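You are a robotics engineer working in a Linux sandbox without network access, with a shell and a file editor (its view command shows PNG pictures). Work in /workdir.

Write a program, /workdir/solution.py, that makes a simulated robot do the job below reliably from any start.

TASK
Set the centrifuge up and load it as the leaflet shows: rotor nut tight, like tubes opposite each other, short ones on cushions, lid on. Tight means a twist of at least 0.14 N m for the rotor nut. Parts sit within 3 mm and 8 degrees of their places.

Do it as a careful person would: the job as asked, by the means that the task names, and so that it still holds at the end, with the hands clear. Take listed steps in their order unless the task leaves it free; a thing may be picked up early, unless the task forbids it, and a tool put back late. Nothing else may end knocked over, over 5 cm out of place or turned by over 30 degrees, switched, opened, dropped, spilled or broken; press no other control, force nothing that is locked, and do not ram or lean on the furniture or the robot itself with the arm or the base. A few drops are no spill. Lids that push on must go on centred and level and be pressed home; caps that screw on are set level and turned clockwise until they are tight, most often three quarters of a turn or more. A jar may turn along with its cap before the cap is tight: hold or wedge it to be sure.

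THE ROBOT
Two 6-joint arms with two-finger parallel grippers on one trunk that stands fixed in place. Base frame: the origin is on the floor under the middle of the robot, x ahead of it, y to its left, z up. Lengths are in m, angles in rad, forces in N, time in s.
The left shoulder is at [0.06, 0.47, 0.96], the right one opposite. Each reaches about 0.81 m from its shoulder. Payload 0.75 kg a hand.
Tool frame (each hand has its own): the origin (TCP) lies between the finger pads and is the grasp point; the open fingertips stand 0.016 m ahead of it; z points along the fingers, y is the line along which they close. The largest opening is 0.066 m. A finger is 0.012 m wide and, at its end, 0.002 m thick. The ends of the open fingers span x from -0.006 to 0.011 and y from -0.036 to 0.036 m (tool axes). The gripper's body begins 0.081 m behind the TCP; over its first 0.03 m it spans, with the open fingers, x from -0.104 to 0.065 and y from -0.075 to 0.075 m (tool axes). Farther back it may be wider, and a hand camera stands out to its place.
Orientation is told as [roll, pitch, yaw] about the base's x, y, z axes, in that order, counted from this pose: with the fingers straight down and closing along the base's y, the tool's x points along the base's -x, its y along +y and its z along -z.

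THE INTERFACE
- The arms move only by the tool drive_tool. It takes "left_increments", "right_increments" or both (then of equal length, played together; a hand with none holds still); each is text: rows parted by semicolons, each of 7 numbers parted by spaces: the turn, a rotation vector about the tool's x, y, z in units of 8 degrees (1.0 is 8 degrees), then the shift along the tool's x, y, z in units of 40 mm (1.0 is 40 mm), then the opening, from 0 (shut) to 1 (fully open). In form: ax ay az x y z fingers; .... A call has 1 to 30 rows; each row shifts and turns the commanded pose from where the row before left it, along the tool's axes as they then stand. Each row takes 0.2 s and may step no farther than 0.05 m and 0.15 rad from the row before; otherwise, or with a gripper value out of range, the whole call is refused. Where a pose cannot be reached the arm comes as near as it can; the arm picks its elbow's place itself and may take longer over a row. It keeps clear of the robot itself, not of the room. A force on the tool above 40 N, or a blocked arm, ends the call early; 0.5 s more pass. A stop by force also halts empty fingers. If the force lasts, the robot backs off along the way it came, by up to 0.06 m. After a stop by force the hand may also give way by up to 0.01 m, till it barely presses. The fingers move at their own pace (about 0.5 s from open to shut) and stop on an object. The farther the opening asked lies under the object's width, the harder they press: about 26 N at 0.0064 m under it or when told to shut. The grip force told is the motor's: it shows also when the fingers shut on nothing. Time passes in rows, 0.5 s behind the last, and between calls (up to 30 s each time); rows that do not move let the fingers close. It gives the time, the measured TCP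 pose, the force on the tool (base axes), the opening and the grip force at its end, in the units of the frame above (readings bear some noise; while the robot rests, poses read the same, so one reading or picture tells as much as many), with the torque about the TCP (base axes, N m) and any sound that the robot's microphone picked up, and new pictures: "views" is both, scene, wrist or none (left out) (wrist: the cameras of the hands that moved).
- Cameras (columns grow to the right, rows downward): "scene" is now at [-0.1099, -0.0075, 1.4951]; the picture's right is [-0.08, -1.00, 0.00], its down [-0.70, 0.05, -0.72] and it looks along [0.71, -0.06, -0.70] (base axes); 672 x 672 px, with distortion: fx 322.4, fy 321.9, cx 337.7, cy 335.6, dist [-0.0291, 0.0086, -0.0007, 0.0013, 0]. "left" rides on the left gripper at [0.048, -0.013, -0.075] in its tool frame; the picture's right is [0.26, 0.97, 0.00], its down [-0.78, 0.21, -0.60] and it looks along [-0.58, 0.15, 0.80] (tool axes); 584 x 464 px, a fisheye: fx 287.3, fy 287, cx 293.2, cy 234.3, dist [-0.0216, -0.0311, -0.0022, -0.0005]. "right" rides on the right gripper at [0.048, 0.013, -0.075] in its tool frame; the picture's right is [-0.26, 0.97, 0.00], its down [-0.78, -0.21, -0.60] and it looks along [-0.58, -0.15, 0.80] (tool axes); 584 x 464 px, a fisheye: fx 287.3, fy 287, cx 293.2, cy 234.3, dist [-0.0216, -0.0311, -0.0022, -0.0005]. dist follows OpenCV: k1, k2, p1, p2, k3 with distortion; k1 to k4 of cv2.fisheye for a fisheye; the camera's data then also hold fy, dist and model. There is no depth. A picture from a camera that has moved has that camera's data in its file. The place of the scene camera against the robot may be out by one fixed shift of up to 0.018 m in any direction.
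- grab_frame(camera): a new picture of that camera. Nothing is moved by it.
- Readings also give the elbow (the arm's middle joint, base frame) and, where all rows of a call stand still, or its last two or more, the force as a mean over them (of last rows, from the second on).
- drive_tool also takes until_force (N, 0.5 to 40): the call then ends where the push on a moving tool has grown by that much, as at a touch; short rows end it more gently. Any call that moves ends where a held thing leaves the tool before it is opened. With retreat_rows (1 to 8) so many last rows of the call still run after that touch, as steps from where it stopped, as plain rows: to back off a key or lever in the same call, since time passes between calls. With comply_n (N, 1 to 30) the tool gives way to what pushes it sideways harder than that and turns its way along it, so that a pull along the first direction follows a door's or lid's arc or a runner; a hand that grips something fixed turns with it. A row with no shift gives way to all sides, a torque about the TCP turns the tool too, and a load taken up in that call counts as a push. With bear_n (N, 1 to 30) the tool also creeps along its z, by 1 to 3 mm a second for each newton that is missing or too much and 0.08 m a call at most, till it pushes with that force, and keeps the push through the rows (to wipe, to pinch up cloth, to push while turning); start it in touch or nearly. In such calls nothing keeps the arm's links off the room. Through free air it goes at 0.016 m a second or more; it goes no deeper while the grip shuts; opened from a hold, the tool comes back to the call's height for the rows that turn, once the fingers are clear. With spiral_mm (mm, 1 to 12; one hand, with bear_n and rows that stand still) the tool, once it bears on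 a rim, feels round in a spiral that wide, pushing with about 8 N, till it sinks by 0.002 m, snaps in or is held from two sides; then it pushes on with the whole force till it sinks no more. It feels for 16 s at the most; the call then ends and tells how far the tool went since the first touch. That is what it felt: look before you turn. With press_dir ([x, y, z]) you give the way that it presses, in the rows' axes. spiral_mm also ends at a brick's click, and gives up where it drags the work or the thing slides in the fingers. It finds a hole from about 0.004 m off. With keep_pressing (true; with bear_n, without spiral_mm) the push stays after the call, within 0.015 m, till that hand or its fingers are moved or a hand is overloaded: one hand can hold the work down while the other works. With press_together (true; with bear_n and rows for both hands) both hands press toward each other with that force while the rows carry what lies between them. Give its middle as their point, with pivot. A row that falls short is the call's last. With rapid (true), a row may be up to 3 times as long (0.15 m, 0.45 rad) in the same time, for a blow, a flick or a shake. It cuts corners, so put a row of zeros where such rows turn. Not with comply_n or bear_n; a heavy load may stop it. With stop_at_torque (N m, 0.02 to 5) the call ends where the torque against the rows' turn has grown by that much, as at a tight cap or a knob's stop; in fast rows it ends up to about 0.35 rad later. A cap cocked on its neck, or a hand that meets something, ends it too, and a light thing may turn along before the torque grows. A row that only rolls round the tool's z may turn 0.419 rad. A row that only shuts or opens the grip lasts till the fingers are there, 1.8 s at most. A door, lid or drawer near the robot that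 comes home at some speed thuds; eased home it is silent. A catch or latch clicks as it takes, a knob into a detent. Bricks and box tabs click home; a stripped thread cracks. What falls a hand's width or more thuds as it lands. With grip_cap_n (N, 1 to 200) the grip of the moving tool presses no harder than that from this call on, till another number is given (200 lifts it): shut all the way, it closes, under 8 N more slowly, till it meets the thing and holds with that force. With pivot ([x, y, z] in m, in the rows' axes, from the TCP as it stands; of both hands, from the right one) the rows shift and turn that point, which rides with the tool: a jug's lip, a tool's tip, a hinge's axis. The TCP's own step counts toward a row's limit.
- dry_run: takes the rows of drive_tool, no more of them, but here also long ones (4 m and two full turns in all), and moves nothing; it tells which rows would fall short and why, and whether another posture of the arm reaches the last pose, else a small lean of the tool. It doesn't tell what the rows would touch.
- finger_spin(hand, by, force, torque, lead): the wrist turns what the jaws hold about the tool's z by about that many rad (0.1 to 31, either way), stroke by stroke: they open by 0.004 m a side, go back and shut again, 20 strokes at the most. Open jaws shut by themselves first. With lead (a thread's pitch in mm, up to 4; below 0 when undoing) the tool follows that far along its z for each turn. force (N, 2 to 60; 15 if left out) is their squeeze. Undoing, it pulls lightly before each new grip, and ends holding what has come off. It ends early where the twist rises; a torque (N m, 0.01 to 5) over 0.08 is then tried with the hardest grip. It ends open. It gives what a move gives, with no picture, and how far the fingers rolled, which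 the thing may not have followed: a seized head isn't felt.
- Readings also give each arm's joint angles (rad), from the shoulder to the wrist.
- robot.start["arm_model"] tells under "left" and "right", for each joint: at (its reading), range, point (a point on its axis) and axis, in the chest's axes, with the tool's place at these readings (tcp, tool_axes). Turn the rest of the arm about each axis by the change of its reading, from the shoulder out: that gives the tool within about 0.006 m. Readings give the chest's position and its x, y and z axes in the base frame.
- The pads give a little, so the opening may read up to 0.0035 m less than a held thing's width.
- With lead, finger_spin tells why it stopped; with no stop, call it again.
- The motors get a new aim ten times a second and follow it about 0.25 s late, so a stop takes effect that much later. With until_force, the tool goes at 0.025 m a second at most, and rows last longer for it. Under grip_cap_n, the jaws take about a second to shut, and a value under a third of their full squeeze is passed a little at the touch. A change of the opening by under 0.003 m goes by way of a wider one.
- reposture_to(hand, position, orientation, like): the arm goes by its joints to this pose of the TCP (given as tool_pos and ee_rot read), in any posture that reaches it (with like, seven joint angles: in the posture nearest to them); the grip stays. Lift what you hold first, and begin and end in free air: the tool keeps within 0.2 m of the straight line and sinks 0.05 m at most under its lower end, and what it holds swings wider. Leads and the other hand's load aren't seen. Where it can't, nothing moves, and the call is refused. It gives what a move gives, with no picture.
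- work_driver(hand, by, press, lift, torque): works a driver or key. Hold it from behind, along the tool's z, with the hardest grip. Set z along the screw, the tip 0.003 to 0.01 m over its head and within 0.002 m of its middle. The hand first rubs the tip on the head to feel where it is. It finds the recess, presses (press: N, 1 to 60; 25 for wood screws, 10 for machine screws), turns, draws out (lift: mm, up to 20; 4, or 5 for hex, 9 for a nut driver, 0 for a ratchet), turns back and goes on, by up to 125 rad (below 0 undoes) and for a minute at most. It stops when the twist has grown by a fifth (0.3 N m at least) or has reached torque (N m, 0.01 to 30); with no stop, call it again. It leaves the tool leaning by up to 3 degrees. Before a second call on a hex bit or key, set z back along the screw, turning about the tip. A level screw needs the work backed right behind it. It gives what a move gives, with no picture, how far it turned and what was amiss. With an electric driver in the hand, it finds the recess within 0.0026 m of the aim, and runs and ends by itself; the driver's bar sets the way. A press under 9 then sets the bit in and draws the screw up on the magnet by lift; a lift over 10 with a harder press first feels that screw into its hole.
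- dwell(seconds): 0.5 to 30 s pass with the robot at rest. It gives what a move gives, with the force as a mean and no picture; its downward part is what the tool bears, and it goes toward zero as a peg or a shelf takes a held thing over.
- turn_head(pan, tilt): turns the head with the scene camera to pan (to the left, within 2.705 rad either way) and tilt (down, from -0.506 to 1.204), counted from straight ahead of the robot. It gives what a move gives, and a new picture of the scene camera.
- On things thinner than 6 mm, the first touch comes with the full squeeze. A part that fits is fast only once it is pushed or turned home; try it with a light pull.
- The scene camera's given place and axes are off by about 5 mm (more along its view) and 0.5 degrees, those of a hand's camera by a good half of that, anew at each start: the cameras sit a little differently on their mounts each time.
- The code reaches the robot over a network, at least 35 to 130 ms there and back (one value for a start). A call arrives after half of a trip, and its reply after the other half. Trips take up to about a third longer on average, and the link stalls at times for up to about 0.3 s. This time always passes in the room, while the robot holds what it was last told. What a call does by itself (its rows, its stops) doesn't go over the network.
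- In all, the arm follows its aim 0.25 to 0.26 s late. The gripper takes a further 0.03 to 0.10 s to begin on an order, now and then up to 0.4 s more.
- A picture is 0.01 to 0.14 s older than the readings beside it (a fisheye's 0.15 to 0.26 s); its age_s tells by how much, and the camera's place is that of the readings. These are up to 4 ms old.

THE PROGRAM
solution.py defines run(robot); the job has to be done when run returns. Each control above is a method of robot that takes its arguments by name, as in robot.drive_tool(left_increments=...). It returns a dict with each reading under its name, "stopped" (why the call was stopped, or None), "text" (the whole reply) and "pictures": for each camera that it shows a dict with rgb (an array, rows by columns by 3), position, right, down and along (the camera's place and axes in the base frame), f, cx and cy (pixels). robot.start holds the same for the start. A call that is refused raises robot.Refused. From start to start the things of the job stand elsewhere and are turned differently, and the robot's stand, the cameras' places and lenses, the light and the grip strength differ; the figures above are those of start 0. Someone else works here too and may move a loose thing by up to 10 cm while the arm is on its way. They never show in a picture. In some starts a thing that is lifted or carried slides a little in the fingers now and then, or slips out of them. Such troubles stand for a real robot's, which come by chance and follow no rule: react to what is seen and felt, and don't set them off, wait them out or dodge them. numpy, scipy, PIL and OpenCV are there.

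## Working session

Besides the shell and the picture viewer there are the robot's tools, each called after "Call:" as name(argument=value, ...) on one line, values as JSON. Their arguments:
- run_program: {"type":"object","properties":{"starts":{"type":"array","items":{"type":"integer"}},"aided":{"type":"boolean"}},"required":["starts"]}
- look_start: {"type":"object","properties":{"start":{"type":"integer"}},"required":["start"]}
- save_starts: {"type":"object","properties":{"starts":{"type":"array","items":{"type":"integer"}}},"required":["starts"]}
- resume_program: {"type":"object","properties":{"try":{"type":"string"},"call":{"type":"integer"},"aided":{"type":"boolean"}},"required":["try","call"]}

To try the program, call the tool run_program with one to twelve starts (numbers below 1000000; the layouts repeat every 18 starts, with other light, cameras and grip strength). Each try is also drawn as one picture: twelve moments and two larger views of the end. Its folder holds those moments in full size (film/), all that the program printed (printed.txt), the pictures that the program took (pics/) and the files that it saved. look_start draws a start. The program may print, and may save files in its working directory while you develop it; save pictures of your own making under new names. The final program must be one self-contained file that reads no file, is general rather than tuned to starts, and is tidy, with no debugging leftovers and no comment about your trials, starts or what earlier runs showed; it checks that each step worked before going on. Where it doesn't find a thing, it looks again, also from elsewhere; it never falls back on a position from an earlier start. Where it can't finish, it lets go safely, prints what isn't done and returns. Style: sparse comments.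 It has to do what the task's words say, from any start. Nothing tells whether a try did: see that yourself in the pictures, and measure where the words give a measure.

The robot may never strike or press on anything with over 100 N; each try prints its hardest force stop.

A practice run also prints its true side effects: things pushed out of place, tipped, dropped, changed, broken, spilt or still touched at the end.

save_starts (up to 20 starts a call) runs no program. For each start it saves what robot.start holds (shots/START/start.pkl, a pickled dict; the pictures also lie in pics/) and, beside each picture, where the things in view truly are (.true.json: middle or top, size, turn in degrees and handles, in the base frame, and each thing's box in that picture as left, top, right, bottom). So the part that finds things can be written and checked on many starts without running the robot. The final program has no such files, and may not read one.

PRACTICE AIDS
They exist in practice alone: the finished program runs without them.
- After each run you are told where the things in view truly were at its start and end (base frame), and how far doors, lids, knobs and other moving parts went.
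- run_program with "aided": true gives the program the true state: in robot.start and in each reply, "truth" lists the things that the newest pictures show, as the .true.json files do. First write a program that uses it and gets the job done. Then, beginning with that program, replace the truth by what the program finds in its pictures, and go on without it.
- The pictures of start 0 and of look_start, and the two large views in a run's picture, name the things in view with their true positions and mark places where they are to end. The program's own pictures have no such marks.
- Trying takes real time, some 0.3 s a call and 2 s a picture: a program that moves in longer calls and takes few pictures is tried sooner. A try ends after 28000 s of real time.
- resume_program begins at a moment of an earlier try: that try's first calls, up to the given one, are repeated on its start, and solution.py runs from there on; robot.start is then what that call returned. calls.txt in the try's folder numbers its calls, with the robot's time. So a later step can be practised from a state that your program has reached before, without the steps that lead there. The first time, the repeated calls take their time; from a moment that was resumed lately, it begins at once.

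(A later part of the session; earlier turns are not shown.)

```bash
cd /workdir && cat src/p8_job.py src/p9_job.py
```

```text
# ---------------------------------------------------------------- picking and placing

def gripped(kind, hold):
    """A part's pose in the hand once the pads have squared it between them."""
    point, direction = carry(hold, [0, 0, kind.grip_height]) * [1, 0, 1], unit(axis(hold) * [1, 0, 1])
    T = twist([*np.cross(axis(hold), direction), 0, 0, 0]) @ hold
    return move(point - carry(T, [0, 0, kind.grip_height])) @ T


class Handler(Station):
    def approach(self, arm, part, seat):
        """Brings the open hand over a part, and looks at it from there."""
        bench, kind = self.bench, part.kind
        arm.fix, self.watcher = np.eye(4), None if self.watcher is arm else self.watcher
        T = self.planner.grip(arm, part, seat)[1]
        for _ in range(3):
            self.travel(arm, arm.joints(standoff(T)), 2 * kind.grip_radius + GAPE)
            view, before = arm.look(), part.T
            self.notice(view, part)
            view = bench.unhidden(view, part)
            matched = bench.refine([view], part, 8 * MM)
            show('far', view, kind.outline, part.T)  #D
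            note('far', kind.name, arm.side, '%.2f' % matched, '%.2f' % likeness(view, kind, part.T)[0], len(view.outline(kind.outline, part.T)), six(part.T), ((pos(part.T) - pos(before)) / MM).round(1))  #D
            if matched < 0.35:
                part.T = before
                bench.forget(part)
                raise Trouble('the %s is not where it was' % kind.name)
            cost, T = self.planner.grip(arm, part, seat)
            note('  grip', round(cost, 1), six(inv(T) @ part.T), arm.joints(T).round(2))  #D
            if cost > HOPELESS:
                break
            if norm(untwist(inv(T) @ arm.pose())[:3]) < 0.6:
                return view, T
        raise Trouble('no grip was found on the %s' % kind.name)

    def pick(self, arm, part, seat):
        bench, kind = self.bench, part.kind
        far, T = self.approach(arm, part, seat)
        arm.glide(move(0, 0, 0.065) @ T, move(0, 0, 0.028) @ T)
        near, before = bench.unhidden(arm.look(), part), part.T
        bench.refine([far, near], part, 0)
        part.T, matched = fit([near], kind.outline, part.T, spread(0.5, [3, 3, 0.5]), move(part.middle()), (3, 2, 2))
        show('near', near, kind.outline, part.T)  #D
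        note('  near %.2f' % matched, len(near.outline(kind.outline, part.T)), ((pos(part.T) - pos(before)) / MM).round(1), six(part.T))  #D
        if matched < 0.3:
            bench.forget(part)
            raise Trouble('the %s is not where it was' % kind.name)
        T = move(carry(part.T, [0, 0, kind.grip_height]) - carry(before, [0, 0, kind.grip_height])) @ T
        arm.settle(move(PAD), T @ move(PAD), spread(1.5, [0.7, 1, 1]), 0.012)
        arm.jaws(0)
        note('  shut %.1f' % (arm.opening / MM), six(inv(arm.pose() @ move(PAD)) @ T @ move(PAD)))  #D
        if not -6.5 * MM < arm.opening - 2 * kind.grip_radius < 4 * MM:
            bench.forget(part)
            raise Trouble('the fingers missed the %s' % kind.name)
        arm.held, arm.hold = part, gripped(kind, inv(arm.pose()) @ part.T)
        self.lift(arm, 0.03 * UP if part.lying() else (0.06 if bench.aboard(part) else 0.03) * axis(part.T))

    def measure(self, arm, seat):
        """Finds the held part against its seat."""
        part, kind = arm.held, arm.held.kind
        views = [arm.look()] if isinstance(seat, Stopover) else self.sight(arm)
        if not views:
            return False
        if seat.host.kind is SLEEVE:
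            clear, host = [view.without(part.hulls()) for view in views], seat.host
            T, matched = fit(clear, collar_outline, host.T, spread(0, [0.7, 0.7, 0.3]), spans=(3, 2, 2))
            note('  host %.2f' % matched, six(inv(host.T) @ T))  #D
            host.T = T if matched > 0.6 else host.T
        part.T = arm.pose() @ arm.hold
        shape, about, sigma = seat.showing(seat.offset(part)[2]), arm.pose() @ move(PAD), spread([1.5, 4, 1.5], [2, 1, 2])
        T = search(views, shape, part.T, grid(0, 0, steps(0.3, 0.03), 0, 0, 0)) if kind is ROTOR else part.T
        T, matched = fit(views, shape, T, sigma, about, (8, 6, 4, 3, 2, 2))
        if matched < 0.75:
            slid = search(views, shape, T, grid(0, steps(0.35, 0.05), 0, steps(0.008, 0.002), 0, steps(0.01, 0.002)), about)
            slid, better = fit(views, shape, slid, sigma, about)
            note('  slid %.2f %.2f' % (matched, better), six(inv(about) @ slid @ inv(T) @ about))  #D
            if better > matched + 0.08:
                T, matched = slid, better
        for v in views: show('held', v, shape, T)  #D
        note('  held %.2f' % matched, [len(v.outline(shape, T)) for v in views], six(inv(about) @ T @ inv(part.T) @ about), 'to seat', six(inv(seat.pose()) @ T))  #D
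        part.T, arm.hold = T, inv(arm.pose()) @ T
        return True

    def lower(self, arm, seat, spin):
        """Feeds the held part down its seat's axis till it is in or meets something."""
        owed, waits, rest, leeway = 0.0, 0, arm.force[2], spread([0.6, 0.6, 1], [0.4, 0.4, 2])
        for _ in range(70):
            x, y, height = seat.offset(arm.held)
            note('   lower', six(inv(seat.pose() @ spin) @ arm.held.T), arm.force, round(owed / MM))  #D
            rest = arm.force[2] if owed < MM else rest
            if height < seat.release + MM or owed > (0.004 if arm.force[2] > rest + 5 else 0.025):
                return
            above = [height - rim for rim in seat.rims if height > rim]
            step = min(6 * MM, height - seat.release, *(d - 2 * MM if d > 3.5 * MM else 5 * MM for d in above))
            if above and min(above) < 3.5 * MM and np.hypot(x, y) > (0.5 + 0.1 * waits) * MM:
                step, waits = 0, waits + 1
            if arm.nudge(arm.hold, seat.pose() @ move(0.25 * x, 0.25 * y, height - step) @ spin, leeway):
                return
            owed = max(0, owed + 0.85 * step - height + seat.offset(arm.held)[2])

    def poise(self, arm, seat):
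        """Holds the part over its seat, measured. Returns its turn about the seat's axis."""
        for _ in range(3):
            cost, spin = self.planner.spin(arm, seat)
            if cost > HOPELESS:
                break
            ready, home = (seat.pose(height) @ spin @ inv(arm.hold) for height in (seat.rims[0] + 0.02, seat.release))
            above = move(0, 0, max(0.01, CARRY_HEIGHT - carry(ready @ arm.hold, np.vstack(seat.kind.hulls))[:, 2].min())) @ ready
            note('place', seat.kind.name, round(cost, 1), arm.joints(ready).round(2))  #D
            if not isinstance(seat, Stopover):
                self.watch(arm.twin, arm.joints(np.array([above, ready, home])))
            self.travel(arm, arm.joints(above))
            arm.glide(ready)
            if not self.measure(arm, seat):
                self.lift(arm)
                self.relocate(arm, pos(self.bench.machine.T))
            elif axis(arm.held.T) @ axis(seat.pose()) > np.cos(8 * DEG):
                return spin
            else:
                self.lift(arm)
        raise Trouble('the %s could not be held over its place' % seat.kind.name)

    def insert(self, arm, seat):
        spin, part = self.poise(arm, seat), arm.held
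        for attempt in range(6):
            arm.glide(seat.pose(seat.rims[0] + 0.008) @ spin @ inv(arm.hold))
            self.lower(arm, seat, spin)
            if attempt % 2 and seat.offset(part)[2] > seat.enough:
                arm.slacken()
                arm.bear(-axis(seat.pose()), 6, spiral_mm=3)
                self.lower(arm, seat, spin)
            self.measure(arm, seat)
            x, y, height = seat.offset(part)
            if height < seat.enough and (np.hypot(x, y) < 4.5 * MM or isinstance(seat, Stopover)):
                return spin
            note('blocked', attempt)  #D
            arm.glide(move(max(seat.rims[0] + 0.012 - height, 0.008) * axis(seat.pose())) @ arm.pose())
            self.measure(arm, seat)
        self.lift(arm)
        raise Trouble('the %s would not go in' % seat.kind.name)

    def place(self, arm, seat):
        part = arm.held
        spin = self.insert(arm, seat)
        arm.slacken()
        part.T, arm.held = seat.pose() @ spin, None
        arm.jaws(2 * seat.kind.grip_radius + seat.gape)
        self.lift(arm, 0.02 * axis(seat.pose()))
        if not isinstance(seat, Stopover):
            self.inspect(arm, seat, part)
            part.seated, seat.part = True, part

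    def inspect(self, arm, seat, part):
        """Makes sure that a part has stayed in its seat."""
        views, shape, kind = self.sight(arm), seat.showing(0), seat.kind
        if kind is CUSHION or not views:
            return
        T = search(views, shape, part.T, grid(0, 0, 0, 0, 0, np.arange(-0.004, seat.enough + 0.01, 0.002)))
        T, matched = fit(views, shape, T, spread(2, 2), move(part.middle()))
        x, y, z = carry(inv(part.T) @ T, [0, 0, kind.length]) - [0, 0, kind.length]
        for v in views: show('after', v, shape, T)  #D
        note('  after %.2f' % matched, [len(v.outline(shape, T)) for v in views], six(inv(seat.pose()) @ T), np.array([x, y, z]) / MM)  #D
        if matched < 0.3:
            self.bench.forget(part)
            raise Trouble('the %s is not in its place' % kind.name)
        part.T = move(carry(T, [0, 0, kind.length]) - carry(part.T, [0, 0, kind.length])) @ part.T
        if np.hypot(x, y) > 4.5 * MM or z > 3 * MM:
            part.T = T
            raise Trouble('the %s does not sit right' % kind.name)

    def recover(self):
        """Gets the hands up and empty after something has gone wrong."""
        for arm in self.arms:
            if arm.held and arm.opening < arm.held.kind.grip_radius:
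                self.bench.forget(arm.held)
                arm.held = None
            if not arm.held and arm.pose()[2, 3] < CARRY_HEIGHT:
                arm.jaws(arm.opening + GAPE)
                self.lift(arm)
        for arm in (a for a in self.arms if a.held):
            self.lift(arm)
            self.place(arm, min(self.planner.stopovers(arm.held, False), key=lambda place: self.planner.spin(arm, place)[0]))

    def bring(self, arm, part, seat):
        self.pick(arm, part, seat)
        self.place(arm, seat)
        snapshot(self)  #D

    def persist(self, step, done, tries):
        """Repeats a step till a goal is reached, setting things right after each mishap."""
        mishap = None
        for _ in range(tries):
            try:
                if mishap:
                    self.recover()
                mishap = None
                if done():
                    return
                step()
            except Trouble as trouble:
                print(trouble)
                note('TROUBLE', trouble)  #D
                mishap = trouble
        if mishap or not done():
            raise mishap or Trouble('too many tries')

    def fill(self, seats):
        def step():
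            empty = [seat for seat in seats if not seat.part]
            for kind in (k for k in KINDS if any(seat.kind is k for seat in empty)):
                self.hunt(kind)
            self.bring(*self.planner.next_move(self.arms, empty))

        self.persist(step, lambda: all(seat.part for seat in seats), 3 * len(seats) + 7)
        return [seat.part for seat in seats]


# ---------------------------------------------------------------- the job

class Job(Handler):
    def slide(self, by):
        """Shifts the empty centrifuge along x with the shut fingers of both hands in its bowl."""
        bench, way, starts = self.bench, np.array([np.sign(by), 0, 0]), []
        spindle, reach = pos(bench.machine.T), abs(by) + 0.012
        turn, tilt, roll = np.array(list(itertools.product(TURNS, np.arange(5, 35, 5) * DEG, TURNS))).T
        for arm in self.arms:
            side, P = np.array([0, -MIRROR[arm.side], 0]), hand_points(arm.side, 0)
            T = move(spindle + (LEDGE - 0.024) * UP + 0.03 * way + 0.05 * side) @ aim(turn, tilt) @ rz(roll) @ move(-PAD)
            across = ((carry(T, P) - spindle) @ side).min(1)
            extra = (strain(arm.joints(move((reach + 0.035) * way) @ T)) + 20 * (axis(T) @ way - 0.2) ** 2 + tilt
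                     + 300 * np.maximum(0.03 - across, 0))
            cost = self.planner.cost(arm, [T], 0, extra=extra)
            T, free = T[cost.argmin()], np.arange(0, 0.06, MM)[:, None] * way
            touch = move(free[np.argmax(bench.gap(carry(move(free) @ T, P)).min(1) < 0)]) @ T
            note('slide', arm.side, round(cost.min(), 1), six(T), arm.joints(T).round(2))  #D
            arm.fix, self.watcher = np.eye(4), None
            self.travel(arm, arm.joints(move(0.09 * UP) @ T), 0)
            starts.append((arm, T, touch))
        for arm, T, touch in starts:
            arm.glide(T, touch)

        def gone():
            return np.mean([(pos(arm.pose()) - pos(touch)) @ way for arm, _, touch in starts])

        def push(arm, touch, ahead):
            above = arm.pose()[2, 3] - touch[2, 3]
            rise = np.clip(0.5 * MM * (arm.force[2] - 5), -above, 2 * MM)
            note('   push', round(gone() / MM), round(above / MM), arm.force)  #D
            return arm.nudge(move(PAD), move(ahead * way + (above + rise) * UP) @ touch @ move(PAD), spread(2, 2))

        for _ in range(50):
            ahead = min(gone() + 0.009, reach + 0.003)
            if gone() > reach or any(push(arm, touch, ahead) for arm, _, touch in starts):
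                break
        shift = gone() * way
        for arm, T, _ in starts:
            arm.glide(move(shift) @ T, move(shift + 0.09 * UP) @ T)
        self.relocate(self.nearest(spindle), spindle + shift - 0.01 * way)

    def make_room(self):
        """Draws the centrifuge forward off parts that are shut in behind it, and leaves it near its place."""
        machine, needs = self.bench.machine, self.planner.room_needed(self.arms)
        origin, need = pos(machine.T), max(needs.values(), default=0)
        if need:
            self.slide(-need)
        if need > 0.04:
            for part in needs:
                def shut_in():
                    return part in self.bench.parts and norm(part.middle() - there) < 0.02

                there = part.middle()
                self.persist(lambda: self.bring(*self.planner.relay(self.arms, part, deck=False)[1:]), lambda: not shut_in(), 4)
        self.persist(lambda: self.slide(origin[0] - 0.015 - machine.T[0, 3]), lambda: norm(pos(machine.T) - origin) < 0.044, 3)

    def align(self, arm, rotor):
        """Finds how the seated rotor is turned."""
        views = [self.uncluttered(view) for view in self.sight(arm)]
        T, matched = fit(views, ROTOR.outline, rotor.T, spread([0.3, 0.3, 5], 0.3))
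        note('align %.2f' % matched, six(inv(rotor.T) @ T))  #D
        if matched > 0.5:
            rotor.T = T

    def tighten(self, nut, rotor):
        """Runs the nut down the stud, stroke by stroke, till it takes well over the twist that is asked for."""
        spindle = pos(self.bench.machine.T)
        arm, grip_point = self.nearest(spindle), move(PAD)
        x, y, _ = spindle - SHOULDER[arm.side]
        width, level = 2 * NUT.grip_radius, rotor.T[2, 3] + HUB_TOP + 0.0125

        def pads(angle, rise=0.0):
            return move(*spindle[:2], level + rise) @ aim(np.arctan2(y, x) + angle, 25 * DEG)

        def swing(angles, speed):
            arm.follow(arm.joints(pads(angles) @ inv(grip_point)), speed)

        def resistance():
            return -(arm.torque @ axis(arm.pose())) / np.cos(25 * DEG)

        def state(tag):  #D
            T = inv(pads(0)) @ arm.pose() @ grip_point  #D
            note(tag, ((pos(arm.pose() @ grip_point) - pos(pads(0))) / MM).round(1), '%.1f' % (wrap(heading(arm.pose()) - heading(pads(0))) / DEG), arm.force, arm.torque, '%.2f' % resistance(), '%.1f' % (arm.opening / MM))  #D

        arc = np.arange(70, -71, -10) * DEG
        arc = arc[self.planner.cost(arm, [pads(arc) @ inv(grip_point)], width + GAPE, [nut]) < EASY - 2]
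        note('arc', arm.side, (arc / DEG).round())  #D
        self.watch(arm.twin, arm.joints(pads(arc) @ inv(grip_point)))
        self.travel(arm, arm.joints(pads(arc[len(arc) // 2], 0.06) @ inv(grip_point)), width + GAPE)
        arm.glide(pads(arc[len(arc) // 2], 0.03) @ inv(grip_point))
        self.sight(arm)
        arm.glide(pads(arc[0], 0.03) @ inv(grip_point))
        free = []
        for _ in range(60):
            arm.settle(grip_point, pads(arc[0]), spread(4, [1.5, 1.5, 1.5]), 0.012)
            arm.jaws(width - 0.0047)
            state('gripped')  #D
            if arm.opening < width - 0.004:
                raise Trouble('the fingers missed the rotor nut')
            swing(arc[1:], 1.5)
            state('turned')  #D
            free.append(resistance())
            drift = norm((pos(arm.pose() @ grip_point) - spindle)[:2])
            arm.jaws(width + GAPE)
            if free[-1] > np.median(free) + 0.12 or drift > 3.5 * MM or len(free) % 10 == 0:
                middle = len(arc) // 3
                swing(arc[:middle - 1 if middle else None:-1][1:], 2)
                arm.settle(grip_point, pads(arc[middle]), spread(4, 1))
                arm.jaws(0)
                for angle in arc[middle] - np.arange(1, 9) * 3 * DEG:
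                    swing(np.array([angle]), 1)
                    state('proof')  #D
                    if resistance() > min(np.median(free), 0.1) + 0.22:
                        arm.slacken()
                        arm.jaws(width + GAPE)
                        self.lift(arm, 0.025 * UP)
                        return arm
                arm.jaws(width + GAPE)
                swing(arc[middle + 2::-1], 2)
            else:
                swing(arc[-2::-1], 2.5)
        raise Trouble('the rotor nut did not get tight')

    def fasten(self, nut, rotor):
        arm = self.tighten(nut, rotor)
        views = self.sight(arm)
        home = rotor.T @ move(0, 0, HUB_TOP)
        T, matched = fit(views, NUT.outline, search(views, NUT.outline, home, grid(0, 0, 0, 0, 0, steps(0.01, MM))), spread(1, 1))
        for v in views: show('nut', v, NUT.outline, T)  #D
        note('nut %.2f' % matched, six(inv(home) @ T))  #D
        nut.T = home @ move(0, 0, pos(inv(home) @ T)[2])
        self.align(arm, rotor)
        snapshot(self)  #D

    def press(self, lid):
        """Presses the lid home by its knob."""
        knob = carry(lid.T, [0, 0, LID.length])
        arm = self.nearest(knob)
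        x, y, _ = knob - SHOULDER[arm.side]
        T = move(knob) @ aim(np.arctan2(y, x), 20 * DEG) @ move(-0.0037, 0, -0.016)
        self.travel(arm, arm.joints(move(0, 0, 0.04) @ T), 0)
        self.sight(arm)
        arm.glide(move(0, 0, 0.01) @ T)
        arm.settle(np.eye(4), move(0, 0, 0.002) @ T, spread(3, 1.5))
        arm.bear(-UP, 12)
        note('pressed', six(inv(T) @ arm.pose()), arm.force)  #D
        self.lift(arm, 0.03 * UP)
        return arm

    def work(self):
        bench, machine, hub = self.bench, self.bench.machine, BASE_TOP + RING.length
        self.task = 'finding the things'
        if not bench.parts:  #D
            self.survey()
            self.seats = {}  #D
            snapshot(self)  #D
        def memo(key, seats): return self.__dict__.setdefault('seats', {}).setdefault(key, seats)  #D
        if 'room' not in self.__dict__.setdefault('seats', {}):  #D
            self.make_room()
            self.seats['room'] = 1  #D
            snapshot(self)  #D
        self.task = 'the damper ring'
        self.fill(memo('ring', [Seat(RING, machine, move(0, 0, BASE_TOP), (STUD_TOP - BASE_TOP, SHAFT_TOP - BASE_TOP), 0.002, 0.02)]))
        self.task = 'the rotor'
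        rotor, = self.fill(memo('rotor', [Seat(ROTOR, machine, move(0, 0, hub) @ rz(30 * DEG), (STUD_TOP - hub, SHAFT_TOP - hub), 0.002, 0.025)]))
        if 'align' not in self.seats:  #D
            self.seats['align'] = 1  #D
            rotor.T = self.seats['rotor'][0].pose()
            self.align(self.watcher.twin if self.watcher else self.nearest(pos(machine.T)), rotor)
        self.task = 'the rotor nut'
        nut, = self.fill(memo('nut', [Seat(NUT, rotor, move(0, 0, HUB_TOP + 0.0072), (0.009,), -0.003, 0.003)]))
        self.persist(lambda: self.fasten(nut, rotor), lambda: pos(inv(rotor.T) @ nut.T)[2] < HUB_TOP + 0.003, 3)
        self.task = 'the sleeves'
        sleeves = self.fill(memo('sleeves', [Seat(SLEEVE, rotor, rz(k * 60 * DEG) @ MOUTH @ move(0, 0, -0.0585), (0.0585,), 0.008, 0.03, 0.0585)
                             for k in range(6)]))
        self.task = 'the cushions'
        self.fill(memo('cushions', [Seat(CUSHION, sleeve, move(0, 0, 0.002), (0.064,), 0.055, 0.059, 0.064) for sleeve in sleeves[::3]]))
        self.task = 'the tubes'
        self.fill(memo('tubes', [Seat(kind, sleeve, move(0, 0, 0.085 - kind.length), (kind.length - 0.019,), 0.008, kind.length - 0.044, kind.length - 0.019)
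                   for kind, sleeve in zip([GREEN_TUBE, YELLOW_TUBE, PURPLE_TUBE] * 2, sleeves)]))
        self.task = 'the lid'
        lid, = self.fill(memo('lid', [Seat(LID, machine, move(0, 0, LEDGE), (DECK - LEDGE,), -0.004, 0.0025)]))
        self.inspect(self.press(lid), self.seats['lid'][0], lid)

    def finish(self):
        self.persist(lambda: None, lambda: True, 1)
        for arm in self.arms:
            self.park(arm)


def run(robot):
    robot = Recorder(robot)  #D
    job = restore(robot) or Job(robot)  #D
    try:
        job.work()
        job.finish()
    except Trouble as trouble:
        print('Not done:', job.task, trouble)
        note('NOT DONE', job.task, trouble)  #D
    except Done: pass  #D
    except Exception:  #D
        import traceback; note(traceback.format_exc()); raise  #D
    finally:  #D
        finish(robot)  #D
```

```bash
cd /workdir && cat dev/dbg.py dev/rec.py dev/rp.py dev/vw.py dev/sh.py dev/x10.py dev/x10a.py; ls dev runs
```

```text
import pickle, json, glob, os, sys, time
np.set_printoptions(linewidth=200, suppress=True, precision=2)
def draw(view, Es=(), c=None, h=None, sc=2, gain=1.0, blind=False, text='', flip=True):
    im=np.clip(255*(view.rgb[...,::-1]/255.)**(1/gain),0,255).astype(np.uint8)
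    if blind: im[view.blind>0]=im[view.blind>0]//2+np.array([0,40,0],np.uint8)
    if c is None: x0=y0=0; W,H=view.size
    else: x0,y0,W,H=c[0]-h,c[1]-h,2*h,2*h
    M=np.array([[sc,0,-x0*sc+(sc-1)/2],[0,sc,-y0*sc+(sc-1)/2]],float)
    im=cv2.warpAffine(im,M,(int(W*sc),int(H*sc)),flags=cv2.INTER_CUBIC)
    for i,E in enumerate(Es):
        for q in view.project(np.atleast_2d(E)[:,:3]):
            if np.all(abs(q)<3000): cv2.circle(im,tuple((M@[q[0],q[1],1]*16).astype(int)),14,[(0,255,0),(0,255,255),(255,255,0),(255,0,255)][i%4],-1,cv2.LINE_AA,4)
    if flip and view.fisheye: im=im[::-1,::-1].copy()
    if text: cv2.putText(im,text,(4,16),0,0.5,(0,255,255),1)
    return im
def tile(ims,cols,out='/workdir/v/a.png'):
    ims=list(ims); H=max(i.shape[0] for i in ims); W=max(i.shape[1] for i in ims)
    ims=[cv2.copyMakeBorder(i,0,H-i.shape[0],0,W-i.shape[1],0) for i in ims]
    while len(ims)%cols: ims.append(np.zeros_like(ims[0]))
    cv2.imwrite(out,np.vstack([np.hstack(ims[i:i+cols]) for i in range(0,len(ims),cols)]))
def six(T): v=untwist(T); return np.r_[v[:3]/DEG,v[3:]/MM].round(1)
def truth(s): return json.load(open(f'/workdir/shots/{s}/pics/000_scene.true.json'))['things']
def true_machine(s):
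    c=[t for t in truth(s) if t['name']=='centrifuge'][0]
    return move(*c['centre'][:2],TABLE)@rz(np.radians(c['yaw']+90))@move(0.025,0,0)
NAMES={'damper ring':'RING','rotor':'ROTOR','tube sleeve':'SLEEVE','tube cushion':'CUSHION','short green-capped tube':'GREEN_TUBE','purple-capped tube':'PURPLE_TUBE','yellow-capped tube':'YELLOW_TUBE'}
def true_parts(things):
    out=[]
    for t in things:
        k=globals().get(NAMES.get(t['name'],'LID' if 'lid' in t['name'] else 'NUT' if 'nut' in t['name'] else '-'))
        if k: out.append((k,move(*t['centre'][:2],t['foot_top_z'][0])@rz(np.radians(t['yaw'])),t))
    return out
def all_true(lists):
    out=[]
    for things in lists:
        for k,T,t in true_parts(things or []):
            if not any(k is k2 and norm(pos(T)-pos(T2))<0.004 for k2,T2,_ in out): out.append((k,T,t))
    return out

class Recorder:
    """Passes calls on to the robot and keeps the replies."""
    def __init__(s, robot):
        s.robot, s.Refused, s.start, s.n, s.t0 = robot, robot.Refused, robot.start, 0, time.time()
        s.f = open('calls.pkl', 'wb'); s.keep('start', {}, robot.start); s.truth = robot.start.get('truth'); s.pics = 0; s.busy = 0
    def keep(s, name, kw, r):
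        r = {k: v for k, v in r.items() if k not in SHOULDER and k != 'scene'}
        if r.get('pictures'): r['pictures'] = {c: {**p, 'rgb': cv2.imencode('.png', p['rgb'])[1]} for c, p in r['pictures'].items()}
        pickle.dump((name, kw, r), s.f); s.f.flush()
    def __getattr__(s, name):
        def call(**kw):
            t = time.time(); r = getattr(s.robot, name)(**kw); s.busy += time.time() - t; s.n += 1; s.keep(name, kw, r)
            if r.get('pictures'): s.truth = r.get('truth'); s.pics += 1
            return r
        return call
def records(folder):
    out = []
    with open(folder + '/calls.pkl', 'rb') as f:
        while True:
            try: out.append(pickle.load(f))
            except EOFError: return out
def unpack(r):
    r = dict(r)
    if r.get('pictures'): r['pictures'] = {c: {**p, 'rgb': cv2.imdecode(p['rgb'], 1)} for c, p in r['pictures'].items()}
    return r
class Done(BaseException): pass
class Replayer:
    def __init__(s, folder, n=0):
        s.log = records(folder); s.n = n; s.start = unpack(s.log[n][2]); s.Refused = KeyError; s.truth = s.start.get('truth'); s.t0 = time.time(); s.pics = 0; s.busy = 0
    def __getattr__(s, name):
        def call(**kw):
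            s.n += 1
            if s.n >= len(s.log) or s.log[s.n][0] != name: raise Done((s.n, name))
            r = unpack(s.log[s.n][2])
            if r.get('pictures'): s.truth = r.get('truth')
            return r
        return call
LOG={'t0':time.time(),'robot':None,'shows':[],'f':None,'n':0}
def note(*a):
    r=LOG['robot']
    if LOG['f'] is None: LOG['f']=open('log.txt','w') if r is not None and not isinstance(r,Replayer) else sys.stdout
    print('%3d %4d'%(r.n if r else 0,time.time()-LOG['t0']),*a,file=LOG['f'],flush=True)
def show(tag,view,shape,T):
    r=LOG['robot']; E=view.outline(shape,T)
    if not len(E): return
    uv=view.project(E[:,:3]); c=(uv.min(0)+uv.max(0))/2; h=int(max(45,np.ptp(uv,axis=0).max()/2+15))
    os.makedirs('show',exist_ok=True); LOG['n']+=1
    cv2.imwrite('show/%04d_%03d_%s.jpg'%(r.n,LOG['n'],tag),draw(view,[E],c=c.astype(int),h=h,sc=190/h,text='%d %s'%(r.n,tag),gain=1.3))
class _P(pickle.Pickler):
    def persistent_id(s,o):
        if isinstance(o,Kind): return o.name
        if isinstance(o,(Recorder,Replayer)): return 'robot'
        if isinstance(o,type) and o.__name__ in ('Job','Arm','Bench','Planner','Part','Seat','Stopover'): return 'class '+o.__name__
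def snapshot(job):
    r=LOG['robot']; os.makedirs('snap',exist_ok=True)
    with open('snap/%04d.pkl'%r.n,'wb') as f: _P(f).dump(job)
    note('snapshot',round(time.time()-LOG['t0']))
def thaw(path,robot):
    class U(pickle.Unpickler):
        def persistent_load(s,i): return robot if i=='robot' else globals()[i[6:]] if i.startswith('class ') else [k for k in KINDS if k.name==i][0]
    return U(open(path,'rb')).load()
def restore(robot):
    LOG['robot']=robot; LOG['t0']=time.time()
    if robot.start['clock']<1: return None
    path=open('/workdir/dev/resume.txt').read().strip(); robot.n=int(os.path.basename(path)[:-4])
    job=thaw(path,robot); job.arms[0].twin,job.arms[1].twin=job.arms[::-1]; job.__dict__.setdefault('watcher',None); job.bench.__dict__.setdefault('missed',[])
    for a in job.arms:
        if a.side+'_tool_pos' in robot.start: a.read(robot.start)
        a.reposture(a.q)
    return job
def finish(robot):
    note('end: %d calls %d pics, %.0f s, %.0f s waiting'%(robot.n,robot.pics,time.time()-LOG['t0'],robot.busy))
exec(open('/workdir/dev/ld.py').read())
def replay(run,snap):
    r=Replayer('/workdir/runs/'+run,snap); LOG['robot']=r; job=thaw('/workdir/runs/%s/snap/%04d.pkl'%(run,snap),r); return job
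show=lambda *a:0
snapshot=lambda *a:0
exec(open('/workdir/dev/ld.py').read())
class One:
    def __init__(s,r): s.r=r
    def grab_frame(s,camera): return unpack(s.r)
def view_at(job,R,n):
    name,kw,r=R[n]; assert name=='grab_frame',name
    arm=[a for a in job.arms if a.side==kw['camera']][0]
    prev=[x[2] for x in R[:n] if 'left_opening' in x[2]][-1]
    for a in job.arms: a.read(prev)
    arm.robot=One(r); return arm.look()
import sys,glob,cv2,numpy as np
run=glob.glob('/workdir/runs/'+sys.argv[1]+'*')[0]; a,b=int(sys.argv[2]),int(sys.argv[3]); tags=sys.argv[4].split(',') if len(sys.argv)>4 else None
fs=[f for f in sorted(glob.glob(run+'/show/*.jpg')) if a<=int(f.split('/')[-1].split('_')[0])<=b and (not tags or f[:-4].split('_')[-1] in tags)]
ims=[cv2.resize(cv2.imread(f),(380,380)) for f in fs[:20]]; c=min(5,len(ims))
while len(ims)%c: ims.append(ims[0]*0)
cv2.imwrite('/workdir/v/a.png',np.vstack([np.hstack(ims[i:i+c]) for i in range(0,len(ims),c)])); print(len(fs))
def run(robot):
    robot = Recorder(robot); LOG['robot']=robot; job = Job(robot); arm=job.arms[0]; out=[]; rng=np.random.default_rng(1)
    for a in job.arms: a.reposture(job.home(a))
    def rep(o):
        T=forward(arm.side,o)@ry(np.pi); arm.order=o
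        return arm.call('reposture_to',hand=arm.side,position=pos(T).tolist(),like=np.insert(o,2,0).tolist(),orientation=Rotation.from_matrix(T[:3,:3]).as_euler('xyz').tolist())
    for name,q0 in (('R',[0.87,0.5,1.13,0.1,1.34,-0.13]),('S',[0.8,0.4,1.5,0.3,0.9,0.4]),('B',[0.8,0.4,1.5,0.3,0.9,0.4])):
        q0=np.array(q0); arm.follow([q0-[0,0.05,0.05,0,0,0]]); arm.follow([q0]); T0=arm.pose(); sign=np.ones(6)
        for i in range(18):
            goal=move(rng.normal(0,0.7*MM),rng.normal(0,0.7*MM),-0.004*(i+1))@T0; q=arm.joints(goal); base=q+SAG*gravity(arm.side,q); qb=arm.q.copy()
            sign=np.where(abs(q-arm.q)>0.03*DEG,np.sign(q-arm.q),sign); o=base+sign*PLAY
            if name=='B': arm.send(list(np.linspace(arm.order,o,4)[1:])+[o,o])
            else: r=rep(o); note(name,r['clock'],sign,(q-qb)/DEG,(arm.q-q)/DEG)
            qs=[arm.q.copy()]
            if i%6==5: arm.call('dwell',seconds=1); note('   then',(arm.q-qs[0])/DEG)
            out.append((name,q,qb,qs,[pos(arm.pose(x)@move(PAD))-pos(goal@move(PAD)) for x in qs]))
    pickle.dump(out,open('x10.pkl','wb')); finish(robot)
import pickle,glob,numpy as np,sys
np.set_printoptions(linewidth=200,suppress=True,precision=2)
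for f in sorted(glob.glob('/workdir/runs/%s*/x10.pkl'%sys.argv[1])):
  out=pickle.load(open(f,'rb')); print(f)
  for name in dict.fromkeys(o[0] for o in out):
    O=[o for o in out if o[0]==name][1:]
    for k in range(len(O[0][3])):
        e=np.degrees([o[3][k]-o[1] for o in O]); p=np.array([o[4][k] for o in O])*1000
        print(name,k,'joint mean',e.mean(0),'sd',e.std(0),'xyz mean',p.mean(0),'sd',p.std(0), 'moved', np.degrees([o[3][k]-o[3][max(k-1,0)] for o in O]).std(0))
dev:
a1.py
a2.py
a3.py
a4.py
a5.py
a6.py
a7.py
a8.py
bun.py
bun2.py
cfit.py
d0.py
dbg.py
e1.py
e2.py
e3.py
e4.py
ffit.py
ffit2.py
ffit3.py
ffit4.py
fit0.py
fit1.py
h1.py
h2.py
j2.py
j3.py
j4.py
j5.py
j6.py
j7.py
j8.py
j9.py
jl.py
k1.py
k2.py
kfit.py
kfit2.py
kfit3.py
kin0.py
l10.py
l11.py
l8.py
l9.py
lay.py
ld.py
lib0.py
mont.py
rec.py
resume.txt
rfit.py
rp.py
sh.py
sv.py
t1.py
t2.py
t3.py
vis0.py
vw.py
x1.py
x10.py
x10a.py
x2.py
x3.py
x4.py
x5.py
x6.py
x7.py
x8.py
x9.py

runs:
002_start1
003_start1
004_start1
005_start2
005_start3
005_start7
006_start1
007_start1
008_start10
009_start27
009_start33
009_start34
009_start35
010_start2
010_start7
011_start7
012_start7
013_start7
014_start7
015_start7
016_start7
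017_start7
018_start7
019_start7
020_start7
021_start1
021_start11
021_start12
021_start13
021_start15
021_start16
021_start17
021_start2
021_start4
021_start9
022_start15
023_start15
024_start15
025_start4
025_start6
026_start4
027_start4
```

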